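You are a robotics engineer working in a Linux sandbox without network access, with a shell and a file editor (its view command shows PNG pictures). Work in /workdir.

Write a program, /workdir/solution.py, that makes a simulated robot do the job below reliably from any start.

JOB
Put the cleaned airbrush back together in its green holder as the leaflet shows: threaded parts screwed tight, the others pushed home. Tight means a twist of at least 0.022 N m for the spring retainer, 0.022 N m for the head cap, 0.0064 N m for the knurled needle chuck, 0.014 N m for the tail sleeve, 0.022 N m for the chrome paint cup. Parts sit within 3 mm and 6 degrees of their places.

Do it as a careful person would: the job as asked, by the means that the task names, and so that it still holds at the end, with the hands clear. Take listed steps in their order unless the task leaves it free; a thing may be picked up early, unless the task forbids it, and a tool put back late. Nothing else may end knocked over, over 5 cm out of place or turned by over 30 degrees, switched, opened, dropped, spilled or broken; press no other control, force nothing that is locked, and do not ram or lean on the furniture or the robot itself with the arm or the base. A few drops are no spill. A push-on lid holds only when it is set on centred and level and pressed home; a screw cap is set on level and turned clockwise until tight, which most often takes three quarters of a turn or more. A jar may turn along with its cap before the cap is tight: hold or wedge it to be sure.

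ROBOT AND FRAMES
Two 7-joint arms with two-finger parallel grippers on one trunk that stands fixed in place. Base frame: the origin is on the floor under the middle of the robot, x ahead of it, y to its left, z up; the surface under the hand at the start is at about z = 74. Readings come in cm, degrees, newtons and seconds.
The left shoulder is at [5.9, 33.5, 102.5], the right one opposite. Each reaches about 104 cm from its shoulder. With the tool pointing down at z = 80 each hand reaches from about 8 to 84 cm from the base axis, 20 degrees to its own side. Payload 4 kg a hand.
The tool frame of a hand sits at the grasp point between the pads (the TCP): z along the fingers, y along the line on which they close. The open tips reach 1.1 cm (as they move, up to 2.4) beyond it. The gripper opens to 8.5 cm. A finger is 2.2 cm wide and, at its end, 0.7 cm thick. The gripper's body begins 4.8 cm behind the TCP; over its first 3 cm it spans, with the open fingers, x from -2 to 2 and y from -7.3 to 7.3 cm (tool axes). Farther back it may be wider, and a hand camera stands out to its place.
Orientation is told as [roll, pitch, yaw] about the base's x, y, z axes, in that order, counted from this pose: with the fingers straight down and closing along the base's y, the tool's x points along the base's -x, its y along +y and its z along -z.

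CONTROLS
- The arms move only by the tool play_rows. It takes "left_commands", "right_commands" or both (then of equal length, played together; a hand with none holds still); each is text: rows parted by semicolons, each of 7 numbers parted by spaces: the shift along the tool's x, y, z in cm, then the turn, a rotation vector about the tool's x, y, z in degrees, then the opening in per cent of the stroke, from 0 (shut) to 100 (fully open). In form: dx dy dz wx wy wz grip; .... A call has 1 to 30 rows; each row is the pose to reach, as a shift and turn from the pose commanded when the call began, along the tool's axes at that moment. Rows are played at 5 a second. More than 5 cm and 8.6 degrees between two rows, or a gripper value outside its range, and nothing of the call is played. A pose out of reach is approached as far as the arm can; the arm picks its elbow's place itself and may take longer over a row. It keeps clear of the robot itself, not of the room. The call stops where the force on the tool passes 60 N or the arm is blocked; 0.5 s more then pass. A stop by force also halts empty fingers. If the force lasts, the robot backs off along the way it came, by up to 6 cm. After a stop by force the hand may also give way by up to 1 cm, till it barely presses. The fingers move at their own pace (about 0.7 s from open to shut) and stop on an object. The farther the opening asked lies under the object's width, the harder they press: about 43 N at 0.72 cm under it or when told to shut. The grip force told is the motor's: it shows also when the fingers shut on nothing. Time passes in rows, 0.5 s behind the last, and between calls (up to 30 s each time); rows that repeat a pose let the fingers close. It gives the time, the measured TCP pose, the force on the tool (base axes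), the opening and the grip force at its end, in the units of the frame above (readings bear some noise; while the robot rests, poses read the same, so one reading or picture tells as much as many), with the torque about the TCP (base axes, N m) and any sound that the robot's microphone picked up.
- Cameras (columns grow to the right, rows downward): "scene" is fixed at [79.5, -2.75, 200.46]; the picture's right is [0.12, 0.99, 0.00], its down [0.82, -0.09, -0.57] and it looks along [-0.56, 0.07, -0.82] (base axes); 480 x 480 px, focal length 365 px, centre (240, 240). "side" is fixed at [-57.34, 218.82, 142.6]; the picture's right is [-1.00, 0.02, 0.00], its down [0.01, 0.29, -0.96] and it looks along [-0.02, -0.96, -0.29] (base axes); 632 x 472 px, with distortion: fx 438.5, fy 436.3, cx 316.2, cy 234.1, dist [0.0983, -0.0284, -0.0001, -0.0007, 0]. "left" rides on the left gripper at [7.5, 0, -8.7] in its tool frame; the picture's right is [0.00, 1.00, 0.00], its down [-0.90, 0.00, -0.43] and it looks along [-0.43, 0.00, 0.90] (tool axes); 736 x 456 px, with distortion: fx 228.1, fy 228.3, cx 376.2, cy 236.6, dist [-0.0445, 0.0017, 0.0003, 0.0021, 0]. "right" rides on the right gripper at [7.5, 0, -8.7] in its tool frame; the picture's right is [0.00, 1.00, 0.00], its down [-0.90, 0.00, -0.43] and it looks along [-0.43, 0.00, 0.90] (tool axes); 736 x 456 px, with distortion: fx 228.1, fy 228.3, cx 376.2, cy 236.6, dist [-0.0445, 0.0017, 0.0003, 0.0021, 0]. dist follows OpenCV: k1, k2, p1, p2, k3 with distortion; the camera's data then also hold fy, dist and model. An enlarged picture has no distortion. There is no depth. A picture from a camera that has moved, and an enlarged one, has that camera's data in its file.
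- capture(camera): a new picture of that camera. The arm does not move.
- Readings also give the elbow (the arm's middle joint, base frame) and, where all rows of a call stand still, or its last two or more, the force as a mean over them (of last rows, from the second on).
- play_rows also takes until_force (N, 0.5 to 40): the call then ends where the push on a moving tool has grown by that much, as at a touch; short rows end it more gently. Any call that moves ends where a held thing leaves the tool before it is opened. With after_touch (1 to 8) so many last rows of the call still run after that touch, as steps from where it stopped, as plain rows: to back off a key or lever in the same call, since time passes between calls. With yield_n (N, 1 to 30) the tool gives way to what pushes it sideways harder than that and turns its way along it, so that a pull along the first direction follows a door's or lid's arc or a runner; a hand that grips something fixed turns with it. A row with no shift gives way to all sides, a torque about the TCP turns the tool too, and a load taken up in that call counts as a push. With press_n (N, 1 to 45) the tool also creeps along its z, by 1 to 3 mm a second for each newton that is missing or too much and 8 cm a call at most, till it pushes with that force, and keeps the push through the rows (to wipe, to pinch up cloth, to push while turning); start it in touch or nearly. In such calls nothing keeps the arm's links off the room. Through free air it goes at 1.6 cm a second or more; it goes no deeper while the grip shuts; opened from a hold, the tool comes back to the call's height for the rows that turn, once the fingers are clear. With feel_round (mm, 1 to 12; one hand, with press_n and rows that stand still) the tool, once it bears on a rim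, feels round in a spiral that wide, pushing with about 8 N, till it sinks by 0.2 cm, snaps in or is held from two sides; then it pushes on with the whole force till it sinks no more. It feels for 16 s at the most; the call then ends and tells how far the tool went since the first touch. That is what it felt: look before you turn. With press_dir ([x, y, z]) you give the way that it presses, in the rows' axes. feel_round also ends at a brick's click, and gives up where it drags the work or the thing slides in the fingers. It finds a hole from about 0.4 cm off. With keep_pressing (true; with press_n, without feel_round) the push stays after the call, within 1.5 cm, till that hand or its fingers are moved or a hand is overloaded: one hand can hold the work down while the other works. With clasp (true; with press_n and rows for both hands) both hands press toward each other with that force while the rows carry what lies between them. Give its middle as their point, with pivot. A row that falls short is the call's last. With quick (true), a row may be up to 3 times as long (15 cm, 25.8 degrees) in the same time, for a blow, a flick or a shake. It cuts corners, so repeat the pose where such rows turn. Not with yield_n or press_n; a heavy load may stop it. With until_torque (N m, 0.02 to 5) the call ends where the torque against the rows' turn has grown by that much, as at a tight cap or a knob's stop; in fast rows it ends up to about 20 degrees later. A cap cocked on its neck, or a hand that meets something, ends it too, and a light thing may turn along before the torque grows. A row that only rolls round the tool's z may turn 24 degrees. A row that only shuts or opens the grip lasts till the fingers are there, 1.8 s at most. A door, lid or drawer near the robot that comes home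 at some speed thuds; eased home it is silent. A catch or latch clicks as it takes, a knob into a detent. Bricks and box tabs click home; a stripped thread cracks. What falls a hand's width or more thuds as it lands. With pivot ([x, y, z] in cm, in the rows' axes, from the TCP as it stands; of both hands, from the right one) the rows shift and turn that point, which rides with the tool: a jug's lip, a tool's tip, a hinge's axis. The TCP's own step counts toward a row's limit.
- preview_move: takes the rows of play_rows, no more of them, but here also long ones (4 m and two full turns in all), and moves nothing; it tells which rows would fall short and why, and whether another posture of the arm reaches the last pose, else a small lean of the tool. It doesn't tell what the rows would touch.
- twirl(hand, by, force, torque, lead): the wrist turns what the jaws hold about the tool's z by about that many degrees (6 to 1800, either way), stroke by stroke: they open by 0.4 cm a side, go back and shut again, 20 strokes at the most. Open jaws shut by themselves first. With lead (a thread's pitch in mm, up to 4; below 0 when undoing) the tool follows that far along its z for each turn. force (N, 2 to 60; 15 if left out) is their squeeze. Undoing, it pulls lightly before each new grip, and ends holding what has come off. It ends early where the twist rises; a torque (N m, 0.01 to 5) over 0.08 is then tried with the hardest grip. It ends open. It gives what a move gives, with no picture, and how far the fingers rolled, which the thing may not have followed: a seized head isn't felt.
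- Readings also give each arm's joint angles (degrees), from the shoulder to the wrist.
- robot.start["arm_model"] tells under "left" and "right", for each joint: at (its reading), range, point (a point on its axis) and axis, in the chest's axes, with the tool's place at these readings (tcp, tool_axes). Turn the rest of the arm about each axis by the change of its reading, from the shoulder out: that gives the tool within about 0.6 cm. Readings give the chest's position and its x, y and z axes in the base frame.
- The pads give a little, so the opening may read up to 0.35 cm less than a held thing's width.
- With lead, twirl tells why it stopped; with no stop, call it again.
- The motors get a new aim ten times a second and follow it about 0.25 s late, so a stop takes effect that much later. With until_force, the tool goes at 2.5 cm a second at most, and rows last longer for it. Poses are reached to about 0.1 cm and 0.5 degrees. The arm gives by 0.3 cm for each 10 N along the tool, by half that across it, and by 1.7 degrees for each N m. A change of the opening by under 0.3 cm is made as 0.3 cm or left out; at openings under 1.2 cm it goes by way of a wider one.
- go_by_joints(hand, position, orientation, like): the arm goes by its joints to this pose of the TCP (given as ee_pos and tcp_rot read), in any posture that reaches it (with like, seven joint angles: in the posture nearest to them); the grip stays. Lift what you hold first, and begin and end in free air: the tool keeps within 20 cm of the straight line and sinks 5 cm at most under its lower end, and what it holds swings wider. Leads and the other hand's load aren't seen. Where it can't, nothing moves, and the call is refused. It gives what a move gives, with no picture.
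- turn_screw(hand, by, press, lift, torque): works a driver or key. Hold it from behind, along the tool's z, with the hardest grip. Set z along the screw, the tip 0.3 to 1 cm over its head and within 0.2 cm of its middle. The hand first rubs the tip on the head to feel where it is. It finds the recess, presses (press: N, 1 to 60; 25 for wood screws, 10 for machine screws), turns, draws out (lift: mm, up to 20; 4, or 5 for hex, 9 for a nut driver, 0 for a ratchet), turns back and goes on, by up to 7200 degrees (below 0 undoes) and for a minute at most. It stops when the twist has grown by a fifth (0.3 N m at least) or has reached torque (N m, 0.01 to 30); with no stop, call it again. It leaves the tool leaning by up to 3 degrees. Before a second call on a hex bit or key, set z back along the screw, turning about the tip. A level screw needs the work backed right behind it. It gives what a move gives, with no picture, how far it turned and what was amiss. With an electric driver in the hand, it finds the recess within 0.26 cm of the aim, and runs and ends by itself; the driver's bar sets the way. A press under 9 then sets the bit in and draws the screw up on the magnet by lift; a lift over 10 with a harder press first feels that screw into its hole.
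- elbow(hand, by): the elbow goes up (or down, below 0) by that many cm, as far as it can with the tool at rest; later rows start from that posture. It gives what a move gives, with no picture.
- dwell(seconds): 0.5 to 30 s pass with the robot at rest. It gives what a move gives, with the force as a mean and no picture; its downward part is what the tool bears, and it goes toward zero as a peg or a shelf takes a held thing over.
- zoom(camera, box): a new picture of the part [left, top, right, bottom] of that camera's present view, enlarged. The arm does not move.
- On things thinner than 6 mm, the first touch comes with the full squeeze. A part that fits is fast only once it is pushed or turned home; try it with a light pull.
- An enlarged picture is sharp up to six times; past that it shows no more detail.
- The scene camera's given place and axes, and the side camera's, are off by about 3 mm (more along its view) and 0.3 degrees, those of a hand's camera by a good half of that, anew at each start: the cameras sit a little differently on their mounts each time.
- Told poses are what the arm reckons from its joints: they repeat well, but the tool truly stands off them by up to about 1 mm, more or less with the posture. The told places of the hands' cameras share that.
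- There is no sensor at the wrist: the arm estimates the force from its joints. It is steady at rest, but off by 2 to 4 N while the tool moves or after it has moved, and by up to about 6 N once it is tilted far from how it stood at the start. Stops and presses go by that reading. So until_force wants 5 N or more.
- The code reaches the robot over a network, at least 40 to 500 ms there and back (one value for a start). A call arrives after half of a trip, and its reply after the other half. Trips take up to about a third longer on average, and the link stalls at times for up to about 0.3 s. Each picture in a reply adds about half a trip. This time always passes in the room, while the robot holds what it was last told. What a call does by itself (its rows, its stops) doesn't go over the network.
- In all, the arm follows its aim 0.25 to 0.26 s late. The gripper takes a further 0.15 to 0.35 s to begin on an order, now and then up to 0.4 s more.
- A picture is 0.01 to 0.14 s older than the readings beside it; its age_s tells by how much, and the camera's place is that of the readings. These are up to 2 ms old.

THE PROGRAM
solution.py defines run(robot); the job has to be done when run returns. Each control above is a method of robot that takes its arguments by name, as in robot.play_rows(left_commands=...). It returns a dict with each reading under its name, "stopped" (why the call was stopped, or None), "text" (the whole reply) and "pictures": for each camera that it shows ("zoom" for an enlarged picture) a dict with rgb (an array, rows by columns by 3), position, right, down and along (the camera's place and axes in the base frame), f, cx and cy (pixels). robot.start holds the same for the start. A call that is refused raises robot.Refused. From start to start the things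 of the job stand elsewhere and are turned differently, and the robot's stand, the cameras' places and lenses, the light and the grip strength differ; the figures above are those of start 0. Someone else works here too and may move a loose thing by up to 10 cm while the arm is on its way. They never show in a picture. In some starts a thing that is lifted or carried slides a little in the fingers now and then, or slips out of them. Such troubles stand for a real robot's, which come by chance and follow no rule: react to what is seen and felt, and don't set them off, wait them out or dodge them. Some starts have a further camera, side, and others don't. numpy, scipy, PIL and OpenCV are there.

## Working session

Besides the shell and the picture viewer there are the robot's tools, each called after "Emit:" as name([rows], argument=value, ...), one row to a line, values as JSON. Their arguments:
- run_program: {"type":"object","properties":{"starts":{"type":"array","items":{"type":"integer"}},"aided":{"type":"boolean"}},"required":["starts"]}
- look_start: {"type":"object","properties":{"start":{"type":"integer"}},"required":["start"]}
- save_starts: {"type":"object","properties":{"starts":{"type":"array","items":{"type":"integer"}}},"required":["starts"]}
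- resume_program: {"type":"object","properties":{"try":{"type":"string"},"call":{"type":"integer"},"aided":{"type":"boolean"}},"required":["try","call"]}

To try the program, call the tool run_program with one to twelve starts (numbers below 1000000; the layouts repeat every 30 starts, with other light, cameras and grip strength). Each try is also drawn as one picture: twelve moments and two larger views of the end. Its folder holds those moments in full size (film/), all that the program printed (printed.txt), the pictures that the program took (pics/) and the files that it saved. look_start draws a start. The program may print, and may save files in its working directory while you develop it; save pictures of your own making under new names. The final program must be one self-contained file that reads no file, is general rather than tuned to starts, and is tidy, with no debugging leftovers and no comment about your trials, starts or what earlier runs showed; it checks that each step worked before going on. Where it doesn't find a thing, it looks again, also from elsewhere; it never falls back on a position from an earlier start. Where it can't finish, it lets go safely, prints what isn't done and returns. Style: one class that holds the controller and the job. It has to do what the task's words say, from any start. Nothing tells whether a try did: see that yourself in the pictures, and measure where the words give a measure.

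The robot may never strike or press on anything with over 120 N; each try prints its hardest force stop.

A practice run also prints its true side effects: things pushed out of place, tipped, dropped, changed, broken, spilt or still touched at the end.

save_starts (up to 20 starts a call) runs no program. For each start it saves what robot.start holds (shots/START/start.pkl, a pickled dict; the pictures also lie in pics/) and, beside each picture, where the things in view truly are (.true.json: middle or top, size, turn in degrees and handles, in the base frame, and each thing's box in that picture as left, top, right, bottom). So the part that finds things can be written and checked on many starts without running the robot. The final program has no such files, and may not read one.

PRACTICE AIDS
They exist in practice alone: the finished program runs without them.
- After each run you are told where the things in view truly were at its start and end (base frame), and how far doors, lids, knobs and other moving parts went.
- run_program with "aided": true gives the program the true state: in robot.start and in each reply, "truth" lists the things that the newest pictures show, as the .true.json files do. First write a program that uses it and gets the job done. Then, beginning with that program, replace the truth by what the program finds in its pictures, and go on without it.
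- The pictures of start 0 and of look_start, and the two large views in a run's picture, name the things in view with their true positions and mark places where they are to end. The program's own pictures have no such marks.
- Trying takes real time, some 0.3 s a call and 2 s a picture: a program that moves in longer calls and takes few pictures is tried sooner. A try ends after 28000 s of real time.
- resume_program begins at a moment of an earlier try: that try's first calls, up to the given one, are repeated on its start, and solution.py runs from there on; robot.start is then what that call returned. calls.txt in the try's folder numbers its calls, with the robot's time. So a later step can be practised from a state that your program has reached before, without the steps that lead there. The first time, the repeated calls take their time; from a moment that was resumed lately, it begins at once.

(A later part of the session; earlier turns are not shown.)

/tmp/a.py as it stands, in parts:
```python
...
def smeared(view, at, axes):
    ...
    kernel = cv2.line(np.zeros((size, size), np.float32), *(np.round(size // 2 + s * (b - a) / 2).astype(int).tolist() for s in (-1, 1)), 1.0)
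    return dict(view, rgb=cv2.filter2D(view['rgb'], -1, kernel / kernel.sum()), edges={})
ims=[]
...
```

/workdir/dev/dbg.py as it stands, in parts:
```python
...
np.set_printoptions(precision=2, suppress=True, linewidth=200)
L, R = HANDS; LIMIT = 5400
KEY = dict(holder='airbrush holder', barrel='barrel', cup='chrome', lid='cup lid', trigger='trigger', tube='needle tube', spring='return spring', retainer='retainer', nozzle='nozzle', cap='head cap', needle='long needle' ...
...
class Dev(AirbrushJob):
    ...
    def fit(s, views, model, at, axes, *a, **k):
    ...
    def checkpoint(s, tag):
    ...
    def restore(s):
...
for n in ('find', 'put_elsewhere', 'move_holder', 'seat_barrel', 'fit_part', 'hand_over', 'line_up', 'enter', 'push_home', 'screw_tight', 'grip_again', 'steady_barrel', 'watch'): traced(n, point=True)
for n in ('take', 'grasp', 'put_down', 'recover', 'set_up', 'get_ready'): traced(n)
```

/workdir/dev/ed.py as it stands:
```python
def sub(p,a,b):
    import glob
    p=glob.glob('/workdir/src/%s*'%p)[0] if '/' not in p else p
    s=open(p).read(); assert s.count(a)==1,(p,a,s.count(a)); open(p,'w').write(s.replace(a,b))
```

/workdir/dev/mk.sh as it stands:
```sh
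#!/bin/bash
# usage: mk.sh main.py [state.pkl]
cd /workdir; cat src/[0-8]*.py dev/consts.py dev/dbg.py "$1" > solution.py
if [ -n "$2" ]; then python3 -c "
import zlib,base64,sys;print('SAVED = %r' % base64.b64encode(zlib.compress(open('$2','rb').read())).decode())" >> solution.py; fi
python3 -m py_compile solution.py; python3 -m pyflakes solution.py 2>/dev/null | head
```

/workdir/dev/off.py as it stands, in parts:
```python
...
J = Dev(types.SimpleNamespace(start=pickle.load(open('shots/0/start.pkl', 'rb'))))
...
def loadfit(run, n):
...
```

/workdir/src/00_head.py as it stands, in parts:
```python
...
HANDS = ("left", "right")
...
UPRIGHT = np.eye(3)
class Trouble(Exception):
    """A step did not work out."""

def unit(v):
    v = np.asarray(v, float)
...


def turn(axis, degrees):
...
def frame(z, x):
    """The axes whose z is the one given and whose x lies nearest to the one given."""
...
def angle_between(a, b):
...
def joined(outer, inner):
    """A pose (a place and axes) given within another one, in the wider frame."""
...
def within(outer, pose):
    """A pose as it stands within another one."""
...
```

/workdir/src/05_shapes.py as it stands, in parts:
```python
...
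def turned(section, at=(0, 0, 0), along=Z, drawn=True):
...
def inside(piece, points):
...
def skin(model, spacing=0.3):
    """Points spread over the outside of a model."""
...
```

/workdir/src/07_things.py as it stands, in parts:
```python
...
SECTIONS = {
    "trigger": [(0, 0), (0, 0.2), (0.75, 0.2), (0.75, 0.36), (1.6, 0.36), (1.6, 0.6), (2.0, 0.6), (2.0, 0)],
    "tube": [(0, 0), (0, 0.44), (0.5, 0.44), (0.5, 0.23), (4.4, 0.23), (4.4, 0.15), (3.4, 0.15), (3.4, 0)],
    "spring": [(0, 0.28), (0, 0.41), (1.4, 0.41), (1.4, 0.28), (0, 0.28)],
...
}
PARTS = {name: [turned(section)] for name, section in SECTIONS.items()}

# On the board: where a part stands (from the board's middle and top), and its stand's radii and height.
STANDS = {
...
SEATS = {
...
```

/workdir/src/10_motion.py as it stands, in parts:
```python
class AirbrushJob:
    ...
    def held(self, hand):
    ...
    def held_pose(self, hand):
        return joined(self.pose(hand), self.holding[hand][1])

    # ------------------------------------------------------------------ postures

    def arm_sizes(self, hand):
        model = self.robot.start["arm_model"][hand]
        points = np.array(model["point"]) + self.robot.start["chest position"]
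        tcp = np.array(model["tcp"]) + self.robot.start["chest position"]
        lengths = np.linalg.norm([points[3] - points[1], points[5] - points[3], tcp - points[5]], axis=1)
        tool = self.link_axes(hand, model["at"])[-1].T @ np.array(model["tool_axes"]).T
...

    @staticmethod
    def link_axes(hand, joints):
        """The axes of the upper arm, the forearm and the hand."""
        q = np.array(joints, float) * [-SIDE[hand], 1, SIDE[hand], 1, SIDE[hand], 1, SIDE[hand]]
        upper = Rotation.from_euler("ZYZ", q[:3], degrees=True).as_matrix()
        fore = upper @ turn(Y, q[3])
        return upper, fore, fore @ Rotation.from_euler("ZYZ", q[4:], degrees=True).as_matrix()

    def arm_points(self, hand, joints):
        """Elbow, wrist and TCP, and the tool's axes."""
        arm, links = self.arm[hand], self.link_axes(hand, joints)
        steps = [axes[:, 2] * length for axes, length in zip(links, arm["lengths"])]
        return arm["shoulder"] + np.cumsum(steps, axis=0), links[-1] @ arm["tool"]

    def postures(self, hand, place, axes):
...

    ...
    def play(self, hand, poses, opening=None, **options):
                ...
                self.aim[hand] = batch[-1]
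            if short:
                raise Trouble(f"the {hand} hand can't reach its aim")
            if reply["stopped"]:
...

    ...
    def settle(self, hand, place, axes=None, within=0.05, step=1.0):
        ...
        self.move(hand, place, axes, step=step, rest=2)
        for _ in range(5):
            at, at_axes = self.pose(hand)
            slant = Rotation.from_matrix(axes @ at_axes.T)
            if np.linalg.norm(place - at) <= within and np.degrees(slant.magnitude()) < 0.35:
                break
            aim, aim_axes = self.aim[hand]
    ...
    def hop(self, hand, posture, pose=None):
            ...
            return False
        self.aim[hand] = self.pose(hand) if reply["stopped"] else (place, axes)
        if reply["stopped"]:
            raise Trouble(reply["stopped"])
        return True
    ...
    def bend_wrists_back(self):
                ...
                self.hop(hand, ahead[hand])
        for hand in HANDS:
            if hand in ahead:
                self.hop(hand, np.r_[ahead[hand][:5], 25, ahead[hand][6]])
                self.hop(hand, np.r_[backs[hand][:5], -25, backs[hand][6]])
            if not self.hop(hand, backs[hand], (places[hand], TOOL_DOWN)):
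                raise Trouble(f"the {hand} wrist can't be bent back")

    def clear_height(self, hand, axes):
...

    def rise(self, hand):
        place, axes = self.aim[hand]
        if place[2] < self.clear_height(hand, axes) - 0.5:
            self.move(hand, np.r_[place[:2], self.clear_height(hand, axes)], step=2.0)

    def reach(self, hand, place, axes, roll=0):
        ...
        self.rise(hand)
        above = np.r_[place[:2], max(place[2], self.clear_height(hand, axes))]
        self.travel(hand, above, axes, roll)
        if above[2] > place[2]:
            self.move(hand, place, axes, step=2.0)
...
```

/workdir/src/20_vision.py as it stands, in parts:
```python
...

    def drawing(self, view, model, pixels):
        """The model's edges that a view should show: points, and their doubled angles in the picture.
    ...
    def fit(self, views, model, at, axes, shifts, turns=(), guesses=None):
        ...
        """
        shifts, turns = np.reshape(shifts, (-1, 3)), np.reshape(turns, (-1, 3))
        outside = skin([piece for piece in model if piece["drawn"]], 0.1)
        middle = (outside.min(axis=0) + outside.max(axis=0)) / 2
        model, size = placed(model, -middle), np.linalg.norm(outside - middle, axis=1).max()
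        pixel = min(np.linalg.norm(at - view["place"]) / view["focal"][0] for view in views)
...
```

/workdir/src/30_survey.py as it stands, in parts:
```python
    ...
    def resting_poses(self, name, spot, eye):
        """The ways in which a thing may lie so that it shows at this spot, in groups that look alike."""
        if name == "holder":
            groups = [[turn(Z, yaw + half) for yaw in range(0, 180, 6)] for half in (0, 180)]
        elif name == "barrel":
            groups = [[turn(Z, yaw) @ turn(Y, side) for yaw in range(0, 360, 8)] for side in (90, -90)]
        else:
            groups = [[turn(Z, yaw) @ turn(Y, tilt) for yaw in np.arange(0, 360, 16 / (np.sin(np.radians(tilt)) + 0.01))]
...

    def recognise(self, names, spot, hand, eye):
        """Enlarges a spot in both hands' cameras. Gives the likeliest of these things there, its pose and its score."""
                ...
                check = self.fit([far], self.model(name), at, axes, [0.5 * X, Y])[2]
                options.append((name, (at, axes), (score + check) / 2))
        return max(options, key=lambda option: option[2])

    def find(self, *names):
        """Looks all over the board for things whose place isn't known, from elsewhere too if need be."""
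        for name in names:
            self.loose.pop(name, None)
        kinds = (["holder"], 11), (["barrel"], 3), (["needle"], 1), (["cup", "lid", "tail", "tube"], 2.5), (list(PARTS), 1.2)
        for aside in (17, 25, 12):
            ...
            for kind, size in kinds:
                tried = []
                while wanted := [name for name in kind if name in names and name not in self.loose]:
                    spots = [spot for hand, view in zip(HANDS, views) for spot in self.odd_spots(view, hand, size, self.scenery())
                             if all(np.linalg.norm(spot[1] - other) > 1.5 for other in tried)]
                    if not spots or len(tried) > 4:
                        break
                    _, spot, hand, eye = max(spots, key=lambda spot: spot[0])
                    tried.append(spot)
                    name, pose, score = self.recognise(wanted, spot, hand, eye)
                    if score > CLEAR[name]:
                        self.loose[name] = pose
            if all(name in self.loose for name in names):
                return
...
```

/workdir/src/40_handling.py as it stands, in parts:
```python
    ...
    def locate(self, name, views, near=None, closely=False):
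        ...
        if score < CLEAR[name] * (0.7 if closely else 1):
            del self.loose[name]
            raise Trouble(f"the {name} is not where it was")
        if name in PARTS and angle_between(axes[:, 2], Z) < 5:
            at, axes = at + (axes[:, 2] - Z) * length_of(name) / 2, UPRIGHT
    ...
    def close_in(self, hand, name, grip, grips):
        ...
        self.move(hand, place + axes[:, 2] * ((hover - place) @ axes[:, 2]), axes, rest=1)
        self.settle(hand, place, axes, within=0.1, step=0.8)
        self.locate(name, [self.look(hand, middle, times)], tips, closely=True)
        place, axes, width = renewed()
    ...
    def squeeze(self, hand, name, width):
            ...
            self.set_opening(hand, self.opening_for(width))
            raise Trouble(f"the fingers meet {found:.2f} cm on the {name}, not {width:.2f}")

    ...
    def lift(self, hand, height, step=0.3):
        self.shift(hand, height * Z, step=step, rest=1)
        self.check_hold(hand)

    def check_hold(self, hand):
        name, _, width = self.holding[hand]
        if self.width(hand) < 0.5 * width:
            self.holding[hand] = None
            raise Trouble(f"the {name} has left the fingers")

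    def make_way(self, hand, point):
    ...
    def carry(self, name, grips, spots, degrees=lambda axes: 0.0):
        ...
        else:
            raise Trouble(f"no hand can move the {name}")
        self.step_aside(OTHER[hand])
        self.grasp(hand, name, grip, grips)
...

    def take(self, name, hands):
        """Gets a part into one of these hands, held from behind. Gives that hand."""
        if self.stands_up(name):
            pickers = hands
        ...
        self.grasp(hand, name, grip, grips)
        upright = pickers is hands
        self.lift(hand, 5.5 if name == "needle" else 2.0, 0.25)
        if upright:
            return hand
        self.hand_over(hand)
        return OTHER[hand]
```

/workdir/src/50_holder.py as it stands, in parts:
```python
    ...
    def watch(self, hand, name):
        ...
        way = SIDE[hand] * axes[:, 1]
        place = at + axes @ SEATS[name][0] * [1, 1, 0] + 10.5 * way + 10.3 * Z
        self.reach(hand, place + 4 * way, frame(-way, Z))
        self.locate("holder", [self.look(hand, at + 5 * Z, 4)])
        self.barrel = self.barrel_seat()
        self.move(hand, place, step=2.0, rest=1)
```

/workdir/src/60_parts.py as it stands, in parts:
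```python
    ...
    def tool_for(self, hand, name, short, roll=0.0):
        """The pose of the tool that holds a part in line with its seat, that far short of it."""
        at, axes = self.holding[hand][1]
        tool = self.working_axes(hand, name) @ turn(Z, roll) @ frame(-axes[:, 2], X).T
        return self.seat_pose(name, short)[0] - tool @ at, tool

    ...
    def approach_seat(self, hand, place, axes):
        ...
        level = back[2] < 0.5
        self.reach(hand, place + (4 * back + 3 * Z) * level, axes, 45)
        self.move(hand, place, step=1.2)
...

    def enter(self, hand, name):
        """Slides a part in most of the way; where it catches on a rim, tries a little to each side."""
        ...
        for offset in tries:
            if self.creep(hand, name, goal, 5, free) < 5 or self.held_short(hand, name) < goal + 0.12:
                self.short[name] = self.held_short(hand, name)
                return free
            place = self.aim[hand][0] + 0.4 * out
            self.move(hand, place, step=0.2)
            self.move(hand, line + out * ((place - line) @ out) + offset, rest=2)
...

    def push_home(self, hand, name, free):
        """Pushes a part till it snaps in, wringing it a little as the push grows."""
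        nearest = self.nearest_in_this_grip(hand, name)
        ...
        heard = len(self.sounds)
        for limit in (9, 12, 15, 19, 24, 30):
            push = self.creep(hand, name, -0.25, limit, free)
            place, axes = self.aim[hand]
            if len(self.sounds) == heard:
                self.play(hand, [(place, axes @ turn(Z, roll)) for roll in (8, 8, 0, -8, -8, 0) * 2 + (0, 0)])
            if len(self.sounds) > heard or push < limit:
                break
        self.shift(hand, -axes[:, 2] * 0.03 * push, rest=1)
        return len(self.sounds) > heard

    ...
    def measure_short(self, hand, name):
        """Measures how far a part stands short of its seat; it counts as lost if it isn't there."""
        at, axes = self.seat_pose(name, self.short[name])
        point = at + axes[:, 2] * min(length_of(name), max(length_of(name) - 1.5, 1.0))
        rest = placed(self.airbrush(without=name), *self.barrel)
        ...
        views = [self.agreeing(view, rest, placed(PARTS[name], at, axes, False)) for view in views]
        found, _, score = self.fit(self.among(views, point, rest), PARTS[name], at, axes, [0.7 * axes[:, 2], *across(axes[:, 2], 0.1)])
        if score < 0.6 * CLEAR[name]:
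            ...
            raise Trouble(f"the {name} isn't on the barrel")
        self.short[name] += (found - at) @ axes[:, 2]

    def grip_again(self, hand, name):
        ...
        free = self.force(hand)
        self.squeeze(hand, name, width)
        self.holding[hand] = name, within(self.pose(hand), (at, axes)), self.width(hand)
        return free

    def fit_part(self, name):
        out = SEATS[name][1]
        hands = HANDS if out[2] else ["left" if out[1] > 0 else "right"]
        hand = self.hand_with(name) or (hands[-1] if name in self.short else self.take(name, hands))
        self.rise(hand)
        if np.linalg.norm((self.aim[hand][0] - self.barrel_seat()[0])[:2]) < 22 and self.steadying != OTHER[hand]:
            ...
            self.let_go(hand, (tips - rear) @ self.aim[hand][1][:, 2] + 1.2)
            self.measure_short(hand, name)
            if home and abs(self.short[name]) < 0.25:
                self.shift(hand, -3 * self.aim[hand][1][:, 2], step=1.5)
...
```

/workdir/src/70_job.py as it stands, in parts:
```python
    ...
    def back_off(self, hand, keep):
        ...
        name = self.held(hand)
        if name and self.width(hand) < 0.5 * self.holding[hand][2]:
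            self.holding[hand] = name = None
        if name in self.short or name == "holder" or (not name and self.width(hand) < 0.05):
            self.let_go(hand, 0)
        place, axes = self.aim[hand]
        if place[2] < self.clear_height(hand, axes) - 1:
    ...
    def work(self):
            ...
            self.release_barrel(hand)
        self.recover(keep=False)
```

View /workdir/v/a.png

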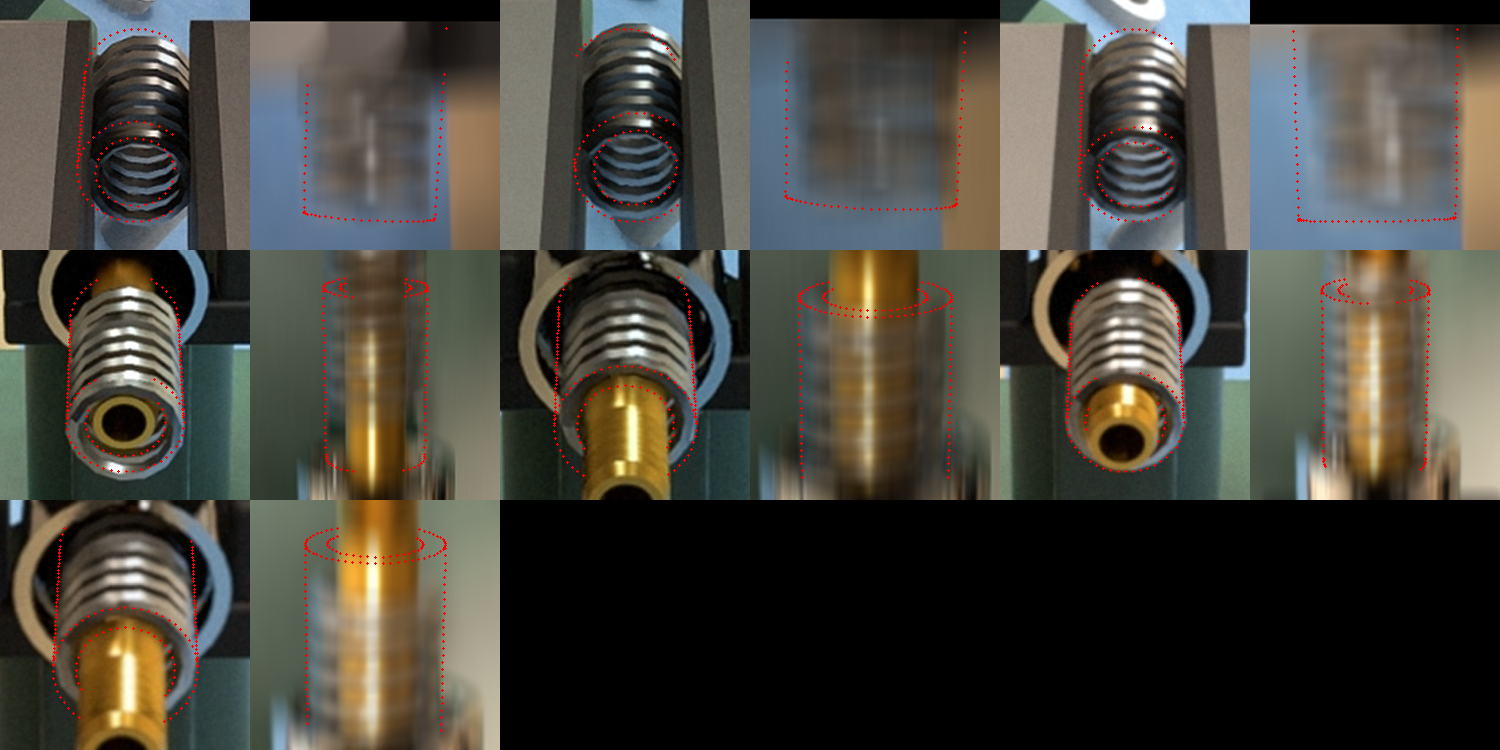

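```bash
cd /workdir; python3 - <<'E'
s=open('/tmp/a.py').read()
s=s.replace("    return dict(view, rgb=cv2.filter2D(view['rgb'], -1, kernel / kernel.sum()), edges={})",
"""    pic = cv2.GaussianBlur(view['rgb'].astype(np.float32), (0, 0), 1.2); way = unit(b - a)
    rough = np.linalg.norm(cv2.Sobel(pic, -1, 1, 0) * way[0] + cv2.Sobel(pic, -1, 0, 1) * way[1], axis=2)
    k = kernel.astype(np.uint8)
    solid = cv2.morphologyEx(cv2.morphologyEx(np.minimum(rough * 2, 255).astype(np.uint8), cv2.MORPH_CLOSE, k), cv2.MORPH_OPEN, k)
    return dict(view, rgb=np.dstack([solid] * 3), edges={})""")
open('/tmp/a.py','w').write(s)
E
python3 /tmp/a.py
```

```text
053_start7 45 old [-0.39  0.13  0.64] 0.38 new [ 0.11  0.12 -0.11] 0.78 [0.28 0.88 0.64] 0.9921326352914647
053_start12 47 old [0.02 0.09 0.86] 0.38 new [-0.04 -0.   -0.23] 0.77 [0.31 0.67 0.63] 2.4790829631102187
053_start18 45 old [-0.02  0.03  0.58] 0.36 new [0.02 0.05 0.01] 0.75 [0.34 0.79 0.69] 1.4655339160068732
053_start12 51 old [-0.02 -0.5  -0.39] 0.46 new [-0.01 -0.36 -0.51] 0.62 [0.68 0.62] 0.0
053_start12 57 old [0.12 0.59 0.16] 0.44 new [ 0.04 -0.09 -0.02] 0.51 [0.44 0.54] 0.0
053_start18 49 old [ 0.   -0.36 -0.28] 0.57 new [-0.03 -0.74 -0.04] 0.6 [0.66 0.49] 0.0
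053_start18 55 old [ 0.02  0.06 -0.12] 0.47 new [ 0.02 -0.01 -0.08] 0.57 [0.57 0.57] 0.0
```

View /workdir/v/a.png

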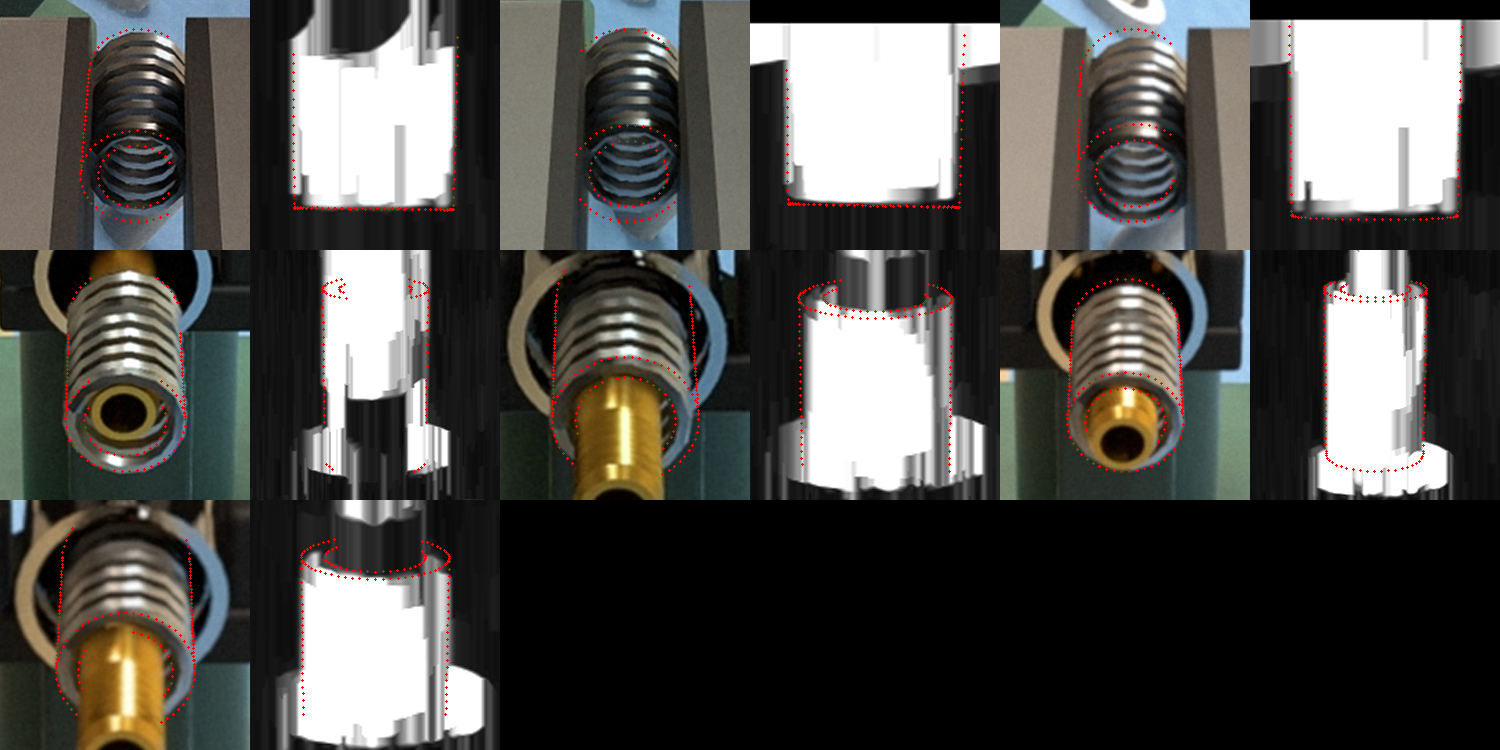

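```bash
cd /workdir; cat > /tmp/b.py <<'E'
exec(open('/workdir/dev/off.py').read())
print(J.arm['right']['range'].T, J.arm['right']['lengths'], J.arm['right']['shoulder'])
for bx,by,yaw in ((40,3.5,-1.5),(40,8.5,-3),(40,0,-3),(40,-11.5,-3),(42,8.5,0)):
  J.board=np.array([bx,by,74.9]),turn(Z,yaw)
  way=turn(Z,yaw-4)@Y; at=J.on_board(*WORK_PLACE)
  print('board',bx,by,yaw)
  for z in (82,85,87):
    row=[]
    for back in (7,11,15,19,23):
      p=np.r_[(at-way*back)[:2],z]; c,q=J.best_posture('right',p,frame(way,Z),45)
      row.append('--' if q is None else '%.1f j4=%.0f'%(c,q[3]))
    print('  z',z,row)
E
python3 /tmp/b.py
```

```text
[[-175. -126. -175.    2. -175. -117. -175.]
 [ 175.  126.  175.  145.  175.  117.  175.]] [42.08 31.44 30.95] [  6.31 -33.45 102.49]
board 40 3.5 -1.5
  z 82 ['3.4 j4=137', '3.6 j4=139', '3.7 j4=140', '3.6 j4=140', '3.4 j4=139']
  z 85 ['4.1 j4=140', '4.4 j4=143', '4.5 j4=144', '4.4 j4=144', '4.2 j4=143']
  z 87 ['4.6 j4=143', '--', '--', '--', '--']
board 40 8.5 -3
  z 82 ['3.3 j4=134', '3.8 j4=137', '4.0 j4=140', '4.3 j4=141', '--']
  z 85 ['3.9 j4=137', '4.5 j4=141', '4.8 j4=144', '--', '--']
  z 87 ['4.2 j4=139', '4.9 j4=143', '--', '--', '--']
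board 40 0 -3
  z 82 ['3.8 j4=139', '3.8 j4=140', '3.8 j4=141', '3.6 j4=140', '3.3 j4=138']
  z 85 ['4.5 j4=143', '--', '--', '--', '4.1 j4=142']
  z 87 ['--', '--', '--', '--', '--']
board 40 -11.5 -3
  z 82 ['3.3 j4=139', '3.0 j4=137', '2.6 j4=135', '2.1 j4=131', '1.5 j4=127']
  z 85 ['4.1 j4=142', '3.7 j4=141', '3.2 j4=138', '2.6 j4=135', '1.9 j4=130']
  z 87 ['--', '4.2 j4=143', '3.6 j4=140', '2.9 j4=137', '2.2 j4=132']
board 42 8.5 0
  z 82 ['2.4 j4=130', '2.7 j4=133', '3.0 j4=135', '3.0 j4=136', '3.0 j4=137']
  z 85 ['2.9 j4=134', '3.3 j4=137', '3.6 j4=139', '3.7 j4=140', '3.7 j4=140']
  z 87 ['3.2 j4=136', '3.7 j4=139', '4.0 j4=141', '4.2 j4=142', '4.1 j4=143']
```

```bash
cd /workdir; cat > /tmp/ed1.py <<'E'
import sys; sys.path.insert(0,'dev')
from ed import sub
# spring outline
sub('20_', '''    def drawing(self, view, model, pixels):''', '''    @staticmethod
    def coils_filled(view, at, axes):
        """A view of the spring's side, with the gaps between its coils filled so that it has an outline."""
        if not 50 < angle_between(view["place"] - at, axes[:, 2]) < 130:
            return view
        size = int(COIL_PITCH * view["focal"][0] / np.linalg.norm(view["place"] - at)) // 2 * 2 + 3
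        picture = cv2.GaussianBlur(view["rgb"].astype(np.float32), (0, 0), 1.2)
        rough = np.sqrt(sum(cv2.Sobel(picture, -1, *order) ** 2 for order in ((1, 0), (0, 1))).sum(axis=2))
        solid = np.minimum(2 * rough, 255).astype(np.uint8)
        for step in (cv2.MORPH_CLOSE, cv2.MORPH_OPEN):
            solid = cv2.morphologyEx(solid, step, cv2.getStructuringElement(cv2.MORPH_ELLIPSE, (size, size)))
        return dict(view, rgb=np.dstack([solid] * 3), edges={})

    def drawing(self, view, model, pixels):''')
sub('20_', '''        shifts, turns = np.reshape(shifts, (-1, 3)), np.reshape(turns, (-1, 3))
''', '''        shifts, turns = np.reshape(shifts, (-1, 3)), np.reshape(turns, (-1, 3))
        if model is PARTS["spring"]:
            views = [self.coils_filled(view, at, axes) for view in views]
''')
sub('07_', '''PARTS = {name: [turned(section)] for name, section in SECTIONS.items()}
''', '''PARTS = {name: [turned(section)] for name, section in SECTIONS.items()}
COIL_PITCH = 0.29
''')
sub('07_', '''4.0)))]




''', '''4.0)))]


''')
# holds are checked after every move
sub('10_', '''            if short:
                raise Trouble(f"the {hand} hand can't reach its aim")''', '''            self.check_hold(hand)
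            if short:
                raise Trouble(f"the {hand} hand can't reach its aim")''')
sub('10_', '''else (place, axes)
        if reply["stopped"]:''', '''else (place, axes)
        self.check_hold(hand)
        if reply["stopped"]:''')
sub('10_', '''        return joined(self.pose(hand), self.holding[hand][1])
''', '''        return joined(self.pose(hand), self.holding[hand][1])

    def check_hold(self, hand):
        name = self.held(hand)
        if name and self.width(hand) < 0.5 * self.holding[hand][2]:
            self.holding[hand] = None
            self.loose.pop(name, None)
            raise Trouble(f"the {name} has left the fingers")
''')
sub('40_', '''        self.shift(hand, height * Z, step=step, rest=1)
        self.check_hold(hand)

    def check_hold(self, hand):
        name, _, width = self.holding[hand]
        if self.width(hand) < 0.5 * width:
            self.holding[hand] = None
            raise Trouble(f"the {name} has left the fingers")
''', '''        self.shift(hand, height * Z, step=step, rest=1)
''')
import re,glob
for f in glob.glob('src/[456]0_*.py'):
    s=open(f).read(); s=re.sub(r' *self\.check_hold\(\w+\)\n','',s); open(f,'w').write(s)
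sub('70_', '''        if name and self.width(hand) < 0.5 * self.holding[hand][2]:
            self.holding[hand] = name = None
''', '''        self.loose.pop(name, None)
''')
sub('70_', '''        for hand in HANDS:
            if self.steadying != hand:
                try:
                    self.back_off(hand, keep)
                except Trouble as trouble:
                    print(f"While backing off: {trouble}.")
''', '''        for hand in sorted(HANDS, key=lambda hand: hand == self.steadying):
            try:
                self.release_barrel(hand)
                self.back_off(hand, keep)
            except Trouble as trouble:
                print(f"While backing off: {trouble}.")
''')
sub('70_', '''        for hand in HANDS:
            self.release_barrel(hand)
        self.recover(keep=False)''', '''        self.recover(keep=False)''')
sub('70_', '''        if name in self.short or name == "holder" or (not name and self.width(hand) < 0.05):
            self.let_go(hand, 0)
''', '''        if name == "holder":
            self.loose[name] = self.held_pose(hand)
        if name in self.short or name == "holder" or (not name and self.opening[hand] == 0):
            self.let_go(hand, 0)
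''')
# reach near the shoulder
sub('10_', '''    def rise(self, hand):
        place, axes = self.aim[hand]
        if place[2] < self.clear_height(hand, axes) - 0.5:
            self.move(hand, np.r_[place[:2], self.clear_height(hand, axes)], step=2.0)
''', '''    def in_reach(self, hand, place, axes):
        """This place, or one a little further out where the arm can't fold far enough."""
        options = [place + ahead * X for ahead in (0, 1, 2, 3)]
        return next((option for option in options if self.best_posture(hand, option - 0.5 * X, axes)[1]), options[-1])

    def over(self, hand, place, axes):
        return self.in_reach(hand, np.r_[place[:2], max(place[2], self.clear_height(hand, axes))], axes)

    def rise(self, hand):
        place, axes = self.aim[hand]
        if place[2] < self.clear_height(hand, axes) - 0.5:
            self.move(hand, self.over(hand, place, axes) if axes[2, 2] > -0.5 else np.r_[place[:2], self.clear_height(hand, axes)], step=2.0)
''')
sub('10_', '''        above = np.r_[place[:2], max(place[2], self.clear_height(hand, axes))]
        self.travel(hand, above, axes, roll)
        if above[2] > place[2]:''', '''        above = self.over(hand, place, axes)
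        self.travel(hand, above, axes, roll)
        if np.any(above != place):''')
sub('10_', '''        options = [place + ahead * X for ahead in (0, 1, 2, 3)]
        return next((option for option in options if self.best_posture(hand, option - 0.5 * X, axes)[1]), options[-1])
''', '''        options = [place + ahead * X for ahead in (0, 1, 2, 3, 4)]
        return next((option for option in options if self.best_posture(hand, option - 0.5 * X, axes)[1]), place)
''')
sub('10_', '''self.over(hand, place, axes) if axes[2, 2] > -0.5 else np.r_[place[:2], self.clear_height(hand, axes)], step=2.0)''','''self.over(hand, place, axes), step=2.0)''')
sub('60_', '''        self.reach(hand, place + (4 * back + 3 * Z) * level, axes, 45)''', '''        self.reach(hand, place + (3 * back + 2 * Z) * level, axes, 45)''')
sub('50_', '''        place = at + axes @ SEATS[name][0] * [1, 1, 0] + 10.5 * way + 10.3 * Z
        self.reach(hand, place + 4 * way, frame(-way, Z))
''', '''        place, tool = at + axes @ SEATS[name][0] * [1, 1, 0] + 10.5 * way + 10.3 * Z, frame(-way, Z)
        self.reach(hand, self.in_reach(hand, place + 4 * way, tool), tool)
''')
sub('50_', '''        self.move(hand, place, step=2.0, rest=1)''', '''        self.move(hand, self.in_reach(hand, place, tool), step=2.0, rest=1)''')
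# gentle descent
sub('40_', '''        self.settle(hand, place, axes, within=0.1, step=0.8)
''', '''        if self.move(hand, place, step=0.5, until_force=12):
            del self.loose[name]
            raise Trouble(f"the fingers meet something at the {name}")
        self.settle(hand, place, within=0.1)
''')
# take / hand over
sub('40_', '''    def take(self, name, hands):
        """Gets a part into one of these hands, held from behind. Gives that hand."""
''', '''    def pick_up(self, name, hands):
        """Lifts a part: from behind with one of these hands if it stands, else by its front with the other one."""
''')
sub('40_', '''        upright = pickers is hands
        self.lift(hand, 5.5 if name == "needle" else 2.0, 0.25)
        if upright:
            return hand
''', '''        self.lift(hand, 5.5 if name == "needle" else 2.0, 0.25)
        return hand

    def take(self, name, hands):
        """Gets a part into one of these hands, held from behind. Gives that hand."""
        hand = self.hand_with(name) or self.pick_up(name, hands)
        if self.holding[hand][1][1][2, 2] < -0.8:
            return hand
''')
sub('60_', '''        hand = self.hand_with(name) or (hands[-1] if name in self.short else self.take(name, hands))
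''', '''        hand = hands[-1] if name in self.short else self.take(name, hands)
''')
# tilt limit
sub('60_', '''        """The pose of the tool that holds a part in line with its seat, that far short of it."""
        at, axes = self.holding[hand][1]
        tool = self.working_axes(hand, name) @ turn(Z, roll) @ frame(-axes[:, 2], X).T
''', '''        """The pose of the tool that holds a part in line with its seat, that far short of it, and the wrist off the table."""
        at, axes = self.holding[hand][1]
        lead = np.maximum(-axes[:, 2], [-0.05 if SEATS[name][1][1] else -1, -1, -1])
        tool = self.working_axes(hand, name) @ turn(Z, roll) @ frame(lead, X).T
''')
# enter, wring, push
sub('60_', '''    def enter(self, hand, name):''', '''    def wring(self, hand):
        place, axes = self.aim[hand]
        self.play(hand, [(place, axes @ turn(Z, roll)) for roll in (8, 8, 0, -8, -8, 0) * 3 + (0, 0)])

    def slide_in(self, hand, name, goal, free):
        """Moves a part in with a light push, wringing it where it drags. Tells whether it gets as far as the goal."""
        shorts = []
        while self.creep(hand, name, goal, 7.5 if shorts else 5, free) >= 5 and self.held_short(hand, name) > goal + 0.06:
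            shorts.append(self.held_short(hand, name))
            if len(shorts) > 3 and shorts[-3] - shorts[-1] < 0.06:
                return False
            self.wring(hand)
        return True

    def enter(self, hand, name):''')
sub('60_', '''            if self.creep(hand, name, goal, 5, free) < 5 or self.held_short(hand, name) < goal + 0.12:
                self.short[name] = self.held_short(hand, name)
                return free
            place = self.aim[hand][0] + 0.4 * out
''', '''            if self.slide_in(hand, name, goal, free) or self.held_short(hand, name) < goal + 0.12:
                self.short[name] = self.held_short(hand, name)
                return free
            place = self.aim[hand][0] + 0.65 * out
''')
sub('60_', '''    def push_home(self, hand, name, free):
        """Pushes a part till it snaps in, wringing it a little as the push grows."""''', '''    def push_home(self, hand, name, free, hardest):
        """Pushes a part till it snaps in, wringing it a little as the push grows."""''')
sub('60_', '''        for limit in (9, 12, 15, 19, 24, 30):
            push = self.creep(hand, name, -0.25, limit, free)
            place, axes = self.aim[hand]
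            if len(self.sounds) == heard:
                self.play(hand, [(place, axes @ turn(Z, roll)) for roll in (8, 8, 0, -8, -8, 0) * 2 + (0, 0)])
            if len(self.sounds) > heard or push < limit:
                break
        self.shift(hand, -axes[:, 2] * 0.03 * push, rest=1)
''', '''        for limit in range(9, hardest + 1, 3):
            push = self.creep(hand, name, -0.3, limit, free)
            if len(self.sounds) == heard:
                self.wring(hand)
            if len(self.sounds) > heard or push < limit:
                break
        self.shift(hand, -self.aim[hand][1][:, 2] * 0.03 * push, rest=1)
''')
sub('60_', '''        for _ in range(5):
            if not self.held(hand):
                free = self.grip_again(hand, name)
            home = (self.screw_tight if name in TWISTS else self.push_home)(hand, name, free)
''', '''        for hardest in (15, 21, 27, 36, 45):
            if not self.held(hand):
                free = self.grip_again(hand, name)
            home = self.screw_tight(hand, name, free) if name in TWISTS else self.push_home(hand, name, free, hardest)
''')
sub('60_', '''            self.measure_short(hand, name)
            if home and abs(self.short[name]) < 0.25:''', '''            if self.short[name] < 1.5:
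                self.measure_short(hand, name)
            if home and self.short[name] < 0.28:''')
sub('60_', '''        at, axes = self.seat_pose(name, self.short[name])
        point =''', '''        self.short[name] = max(self.short[name], 0.3)
        at, axes = self.seat_pose(name, self.short[name])
        point =''')
sub('60_', '''[0.7 * axes[:, 2], *across''', '''[0.55 * axes[:, 2], *across''')
sub('60_', '''        self.short[name] += (found - at) @ axes[:, 2]''', '''        self.short[name] = max(0.0, self.short[name] + (found - at) @ axes[:, 2])''')
sub('60_', '''        self.squeeze(hand, name, width)
        self.holding[hand] = name, within(self.pose(hand), (at, axes)), self.width(hand)
''', '''        try:
            self.squeeze(hand, name, width)
        except Missed:
            del self.short[name]
            raise
        self.holding[hand] = name, within(self.pose(hand), (at, axes)), self.width(hand)
''')
sub('00_', '''def unit(v):''', '''class Missed(Trouble):
    """The fingers have shut on nothing."""


def unit(v):''')
sub('40_', '''            raise Trouble(f"the fingers meet {found:.2f} cm on the {name}, not {width:.2f}")''', '''            raise (Trouble if found > 0.05 else Missed)(f"the fingers meet {found:.2f} cm on the {name}, not {width:.2f}")''')
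# finding
sub('30_', '''                options.append((name, (at, axes), (score + check) / 2))
''', '''                options.append((name, (at, axes), (score + check) / 2 * self.may_rest(name, at, axes)))
''')
sub('30_', '''    def recognise(self, names''', '''    def may_rest(self, name, at, axes):
        """Whether a thing at this pose keeps out of the board and of what is known to stand on it."""
        points = at + skin(MODELS[name]) @ axes.T
        sunk = np.any([inside(piece, points) for piece in self.scenery()], axis=0) | (points[:, 2] < self.ground(points) - 0.2)
        return sunk.mean() < 0.25

    def recognise(self, names''')
sub('30_', '''                tried = []
                while wanted := [name for name in kind if name in names and name not in self.loose]:
                    spots = [spot for hand, view in zip(HANDS, views) for spot in self.odd_spots(view, hand, size, self.scenery())
                             if all(np.linalg.norm(spot[1] - other) > 1.5 for other in tried)]
                    if not spots or len(tried) > 4:
                        break
                    _, spot, hand, eye = max(spots, key=lambda spot: spot[0])
                    tried.append(spot)
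                    name, pose, score = self.recognise(wanted, spot, hand, eye)
                    if score > CLEAR[name]:
                        self.loose[name] = pose
''', '''                self.search(views, [name for name in kind if name in names and name not in self.loose], size)
''')
sub('30_', '''    def find(self, *names):''', '''    def search(self, views, names, size):
        """Enlarges the spots that stand out most till these things are beyond doubt; else takes the likeliest."""
        tried, likeliest = [], {name: (CLEAR[name], None) for name in names}
        while (wanted := [name for name in names if name not in self.loose]) and len(tried) < 5:
            spots = [spot for hand, view in zip(HANDS, views) for spot in self.odd_spots(view, hand, size, self.scenery())
                     if all(np.linalg.norm(spot[1] - other) > 1.5 for other in tried)]
            if not spots:
                break
            _, spot, hand, eye = max(spots, key=lambda spot: spot[0])
            tried.append(spot)
            name, pose, score = self.recognise(wanted, spot, hand, eye)
            if score > likeliest[name][0]:
                likeliest[name] = score, pose
            if score > CLEAR[name] + 0.15:
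                self.loose[name] = pose
        self.loose.update({name: pose for name, (_, pose) in likeliest.items() if pose})

    def find(self, *names):''')
sub('40_', '''        else:
            raise Trouble(f"no hand can move the {name}")''', '''        else:
            del self.loose[name]
            raise Trouble(f"no hand can move the {name}")''')
E
python3 /tmp/ed1.py
cat > dev/e2.py <<'E'
FRONT = ['nozzle', 'cap', 'cup', 'lid']; REAR = ['tube', 'spring', 'retainer', 'needle', 'chuck', 'tail']
PLANS = {44.22: REAR, 53.15: REAR, 47.8: ['nozzle'] + REAR, 48.04: ['nozzle'] + REAR}
ATTEMPTS = 4
def run(robot):
    j = Dev(robot); j.restore()
    plan = PLANS.get(round(robot.start['left_ee_pos'][0], 2), FRONT)
    try:
        j.attempt(j.get_ready)
        for name in plan:
            try: j.attempt(j.set_up, lambda: j.fit_part(name)); j.done.append(name)
            except Trouble:
                if not j.barrel: raise
                if name not in j.short and name not in j.loose: j.loose[name] = np.array([0., 0, 0]), UPRIGHT
        j.recover(False); print('done', j.done)
    except BaseException:
        j.p(traceback.format_exc()); print(traceback.format_exc()[-300:])
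    j.checkpoint('end')
E
sed -i "s/'take', 'grasp'/'take', 'pick_up', 'slide_in', 'grasp'/; s/LIMIT = 5400/LIMIT = 5600/" dev/dbg.py
dev/mk.sh dev/e2.py
cat > /tmp/a.py <<'E'
exec(open('/workdir/dev/off.py').read())
for run,n in (('053_start7',45),('053_start12',47),('053_start18',45),('053_start12',51),('053_start12',57),('053_start18',49),('053_start18',55)):
    V, model, at, axes, a, k, r = loadfit(run, n)
    q=AirbrushJob.fit(J, V, PARTS['spring'], at, axes, *a, **k)
    print(run,n,'new',q[0]-at,round(q[2],2), angle_between(q[1][:,2],axes[:,2]))
J.holding['right']='tube',(np.array([0,0,5.]),frame([0.12,0,-1],X)),.4
J.barrel=np.array([30,0,82.]),UPRIGHT
print(J.tool_for('right','tube',3)[1][:,2])
E
python3 /tmp/a.py
```

```text
053_start7 45 new [ 0.07  0.1  -0.16] 0.59 5.098817218960744
053_start12 47 new [-0.02  0.   -0.22] 0.65 2.202482313500881
053_start18 45 new [0.02 0.04 0.01] 0.65 2.463001236402643
053_start12 51 new [-0.06 -1.12 -0.02] 0.58 0.0
053_start12 57 new [ 0.01 -0.02 -0.11] 0.44 0.0
053_start18 49 new [-0.02 -0.69 -0.1 ] 0.61 0.0
053_start18 55 new [ 0.03  0.07 -0.12] 0.46 0.0
[0.   1.   0.05]
```

```bash
cd /workdir; cat > /tmp/ed2.py <<'E'
import sys; sys.path.insert(0,'dev')
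from ed import sub
sub('20_', '''    @staticmethod
    def coils_filled(view, at, axes):''', '''    def coils_filled(self, view, at, axes, any_way):''')
sub('20_', '''        size = int(COIL_PITCH * view["focal"][0] / np.linalg.norm(view["place"] - at)) // 2 * 2 + 3
        picture = cv2.GaussianBlur(view["rgb"].astype(np.float32), (0, 0), 1.2)
        rough = np.sqrt(sum(cv2.Sobel(picture, -1, *order) ** 2 for order in ((1, 0), (0, 1))).sum(axis=2))
        solid = np.minimum(2 * rough, 255).astype(np.uint8)
        for step in (cv2.MORPH_CLOSE, cv2.MORPH_OPEN):
            solid = cv2.morphologyEx(solid, step, cv2.getStructuringElement(cv2.MORPH_ELLIPSE, (size, size)))
''', '''        pitch = self.project(view, at + COIL_PITCH * axes[:, 2]) - self.project(view, at)
        ways = np.eye(2) if any_way else [unit(pitch)]
        half = int(np.linalg.norm(pitch) / 2) + 1
        places = np.stack(np.meshgrid(*[np.arange(-half, half + 1)] * 2), axis=-1)
        brush = (np.linalg.norm(places, axis=-1) <= half) & (any_way | (np.abs(places @ [ways[0][1], -ways[0][0]]) < 0.8))
        picture = cv2.GaussianBlur(view["rgb"].astype(np.float32), (0, 0), 1.2)
        slopes = np.stack([cv2.Sobel(picture, -1, *order) for order in ((1, 0), (0, 1))], axis=-1) @ np.transpose(ways)
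        solid = np.minimum(2 * np.linalg.norm(slopes, axis=(2, 3)), 255).astype(np.uint8)
        for step in (cv2.MORPH_CLOSE, cv2.MORPH_OPEN):
            solid = cv2.morphologyEx(solid, step, brush.astype(np.uint8))
''')
sub('20_','self.coils_filled(view, at, axes) for','self.coils_filled(view, at, axes, any_way=bool(guesses)) for')
E
python3 /tmp/ed2.py; python3 /tmp/a.py; dev/mk.sh dev/e2.py
```

```text
053_start7 45 new [ 0.11  0.12 -0.11] 0.78 0.9921326352914647
053_start12 47 new [-0.04 -0.   -0.23] 0.77 2.4790829631102187
053_start18 45 new [0.04 0.07 0.02] 0.77 0.935971347814186
053_start12 51 new [-0.01 -0.35 -0.51] 0.65 0.0
053_start12 57 new [ 0.03 -0.08 -0.02] 0.5 0.0
053_start18 49 new [-0.03 -0.74 -0.04] 0.6 0.0
053_start18 55 new [ 0.02  0.04 -0.1 ] 0.57 0.0
[0.   1.   0.05]
```

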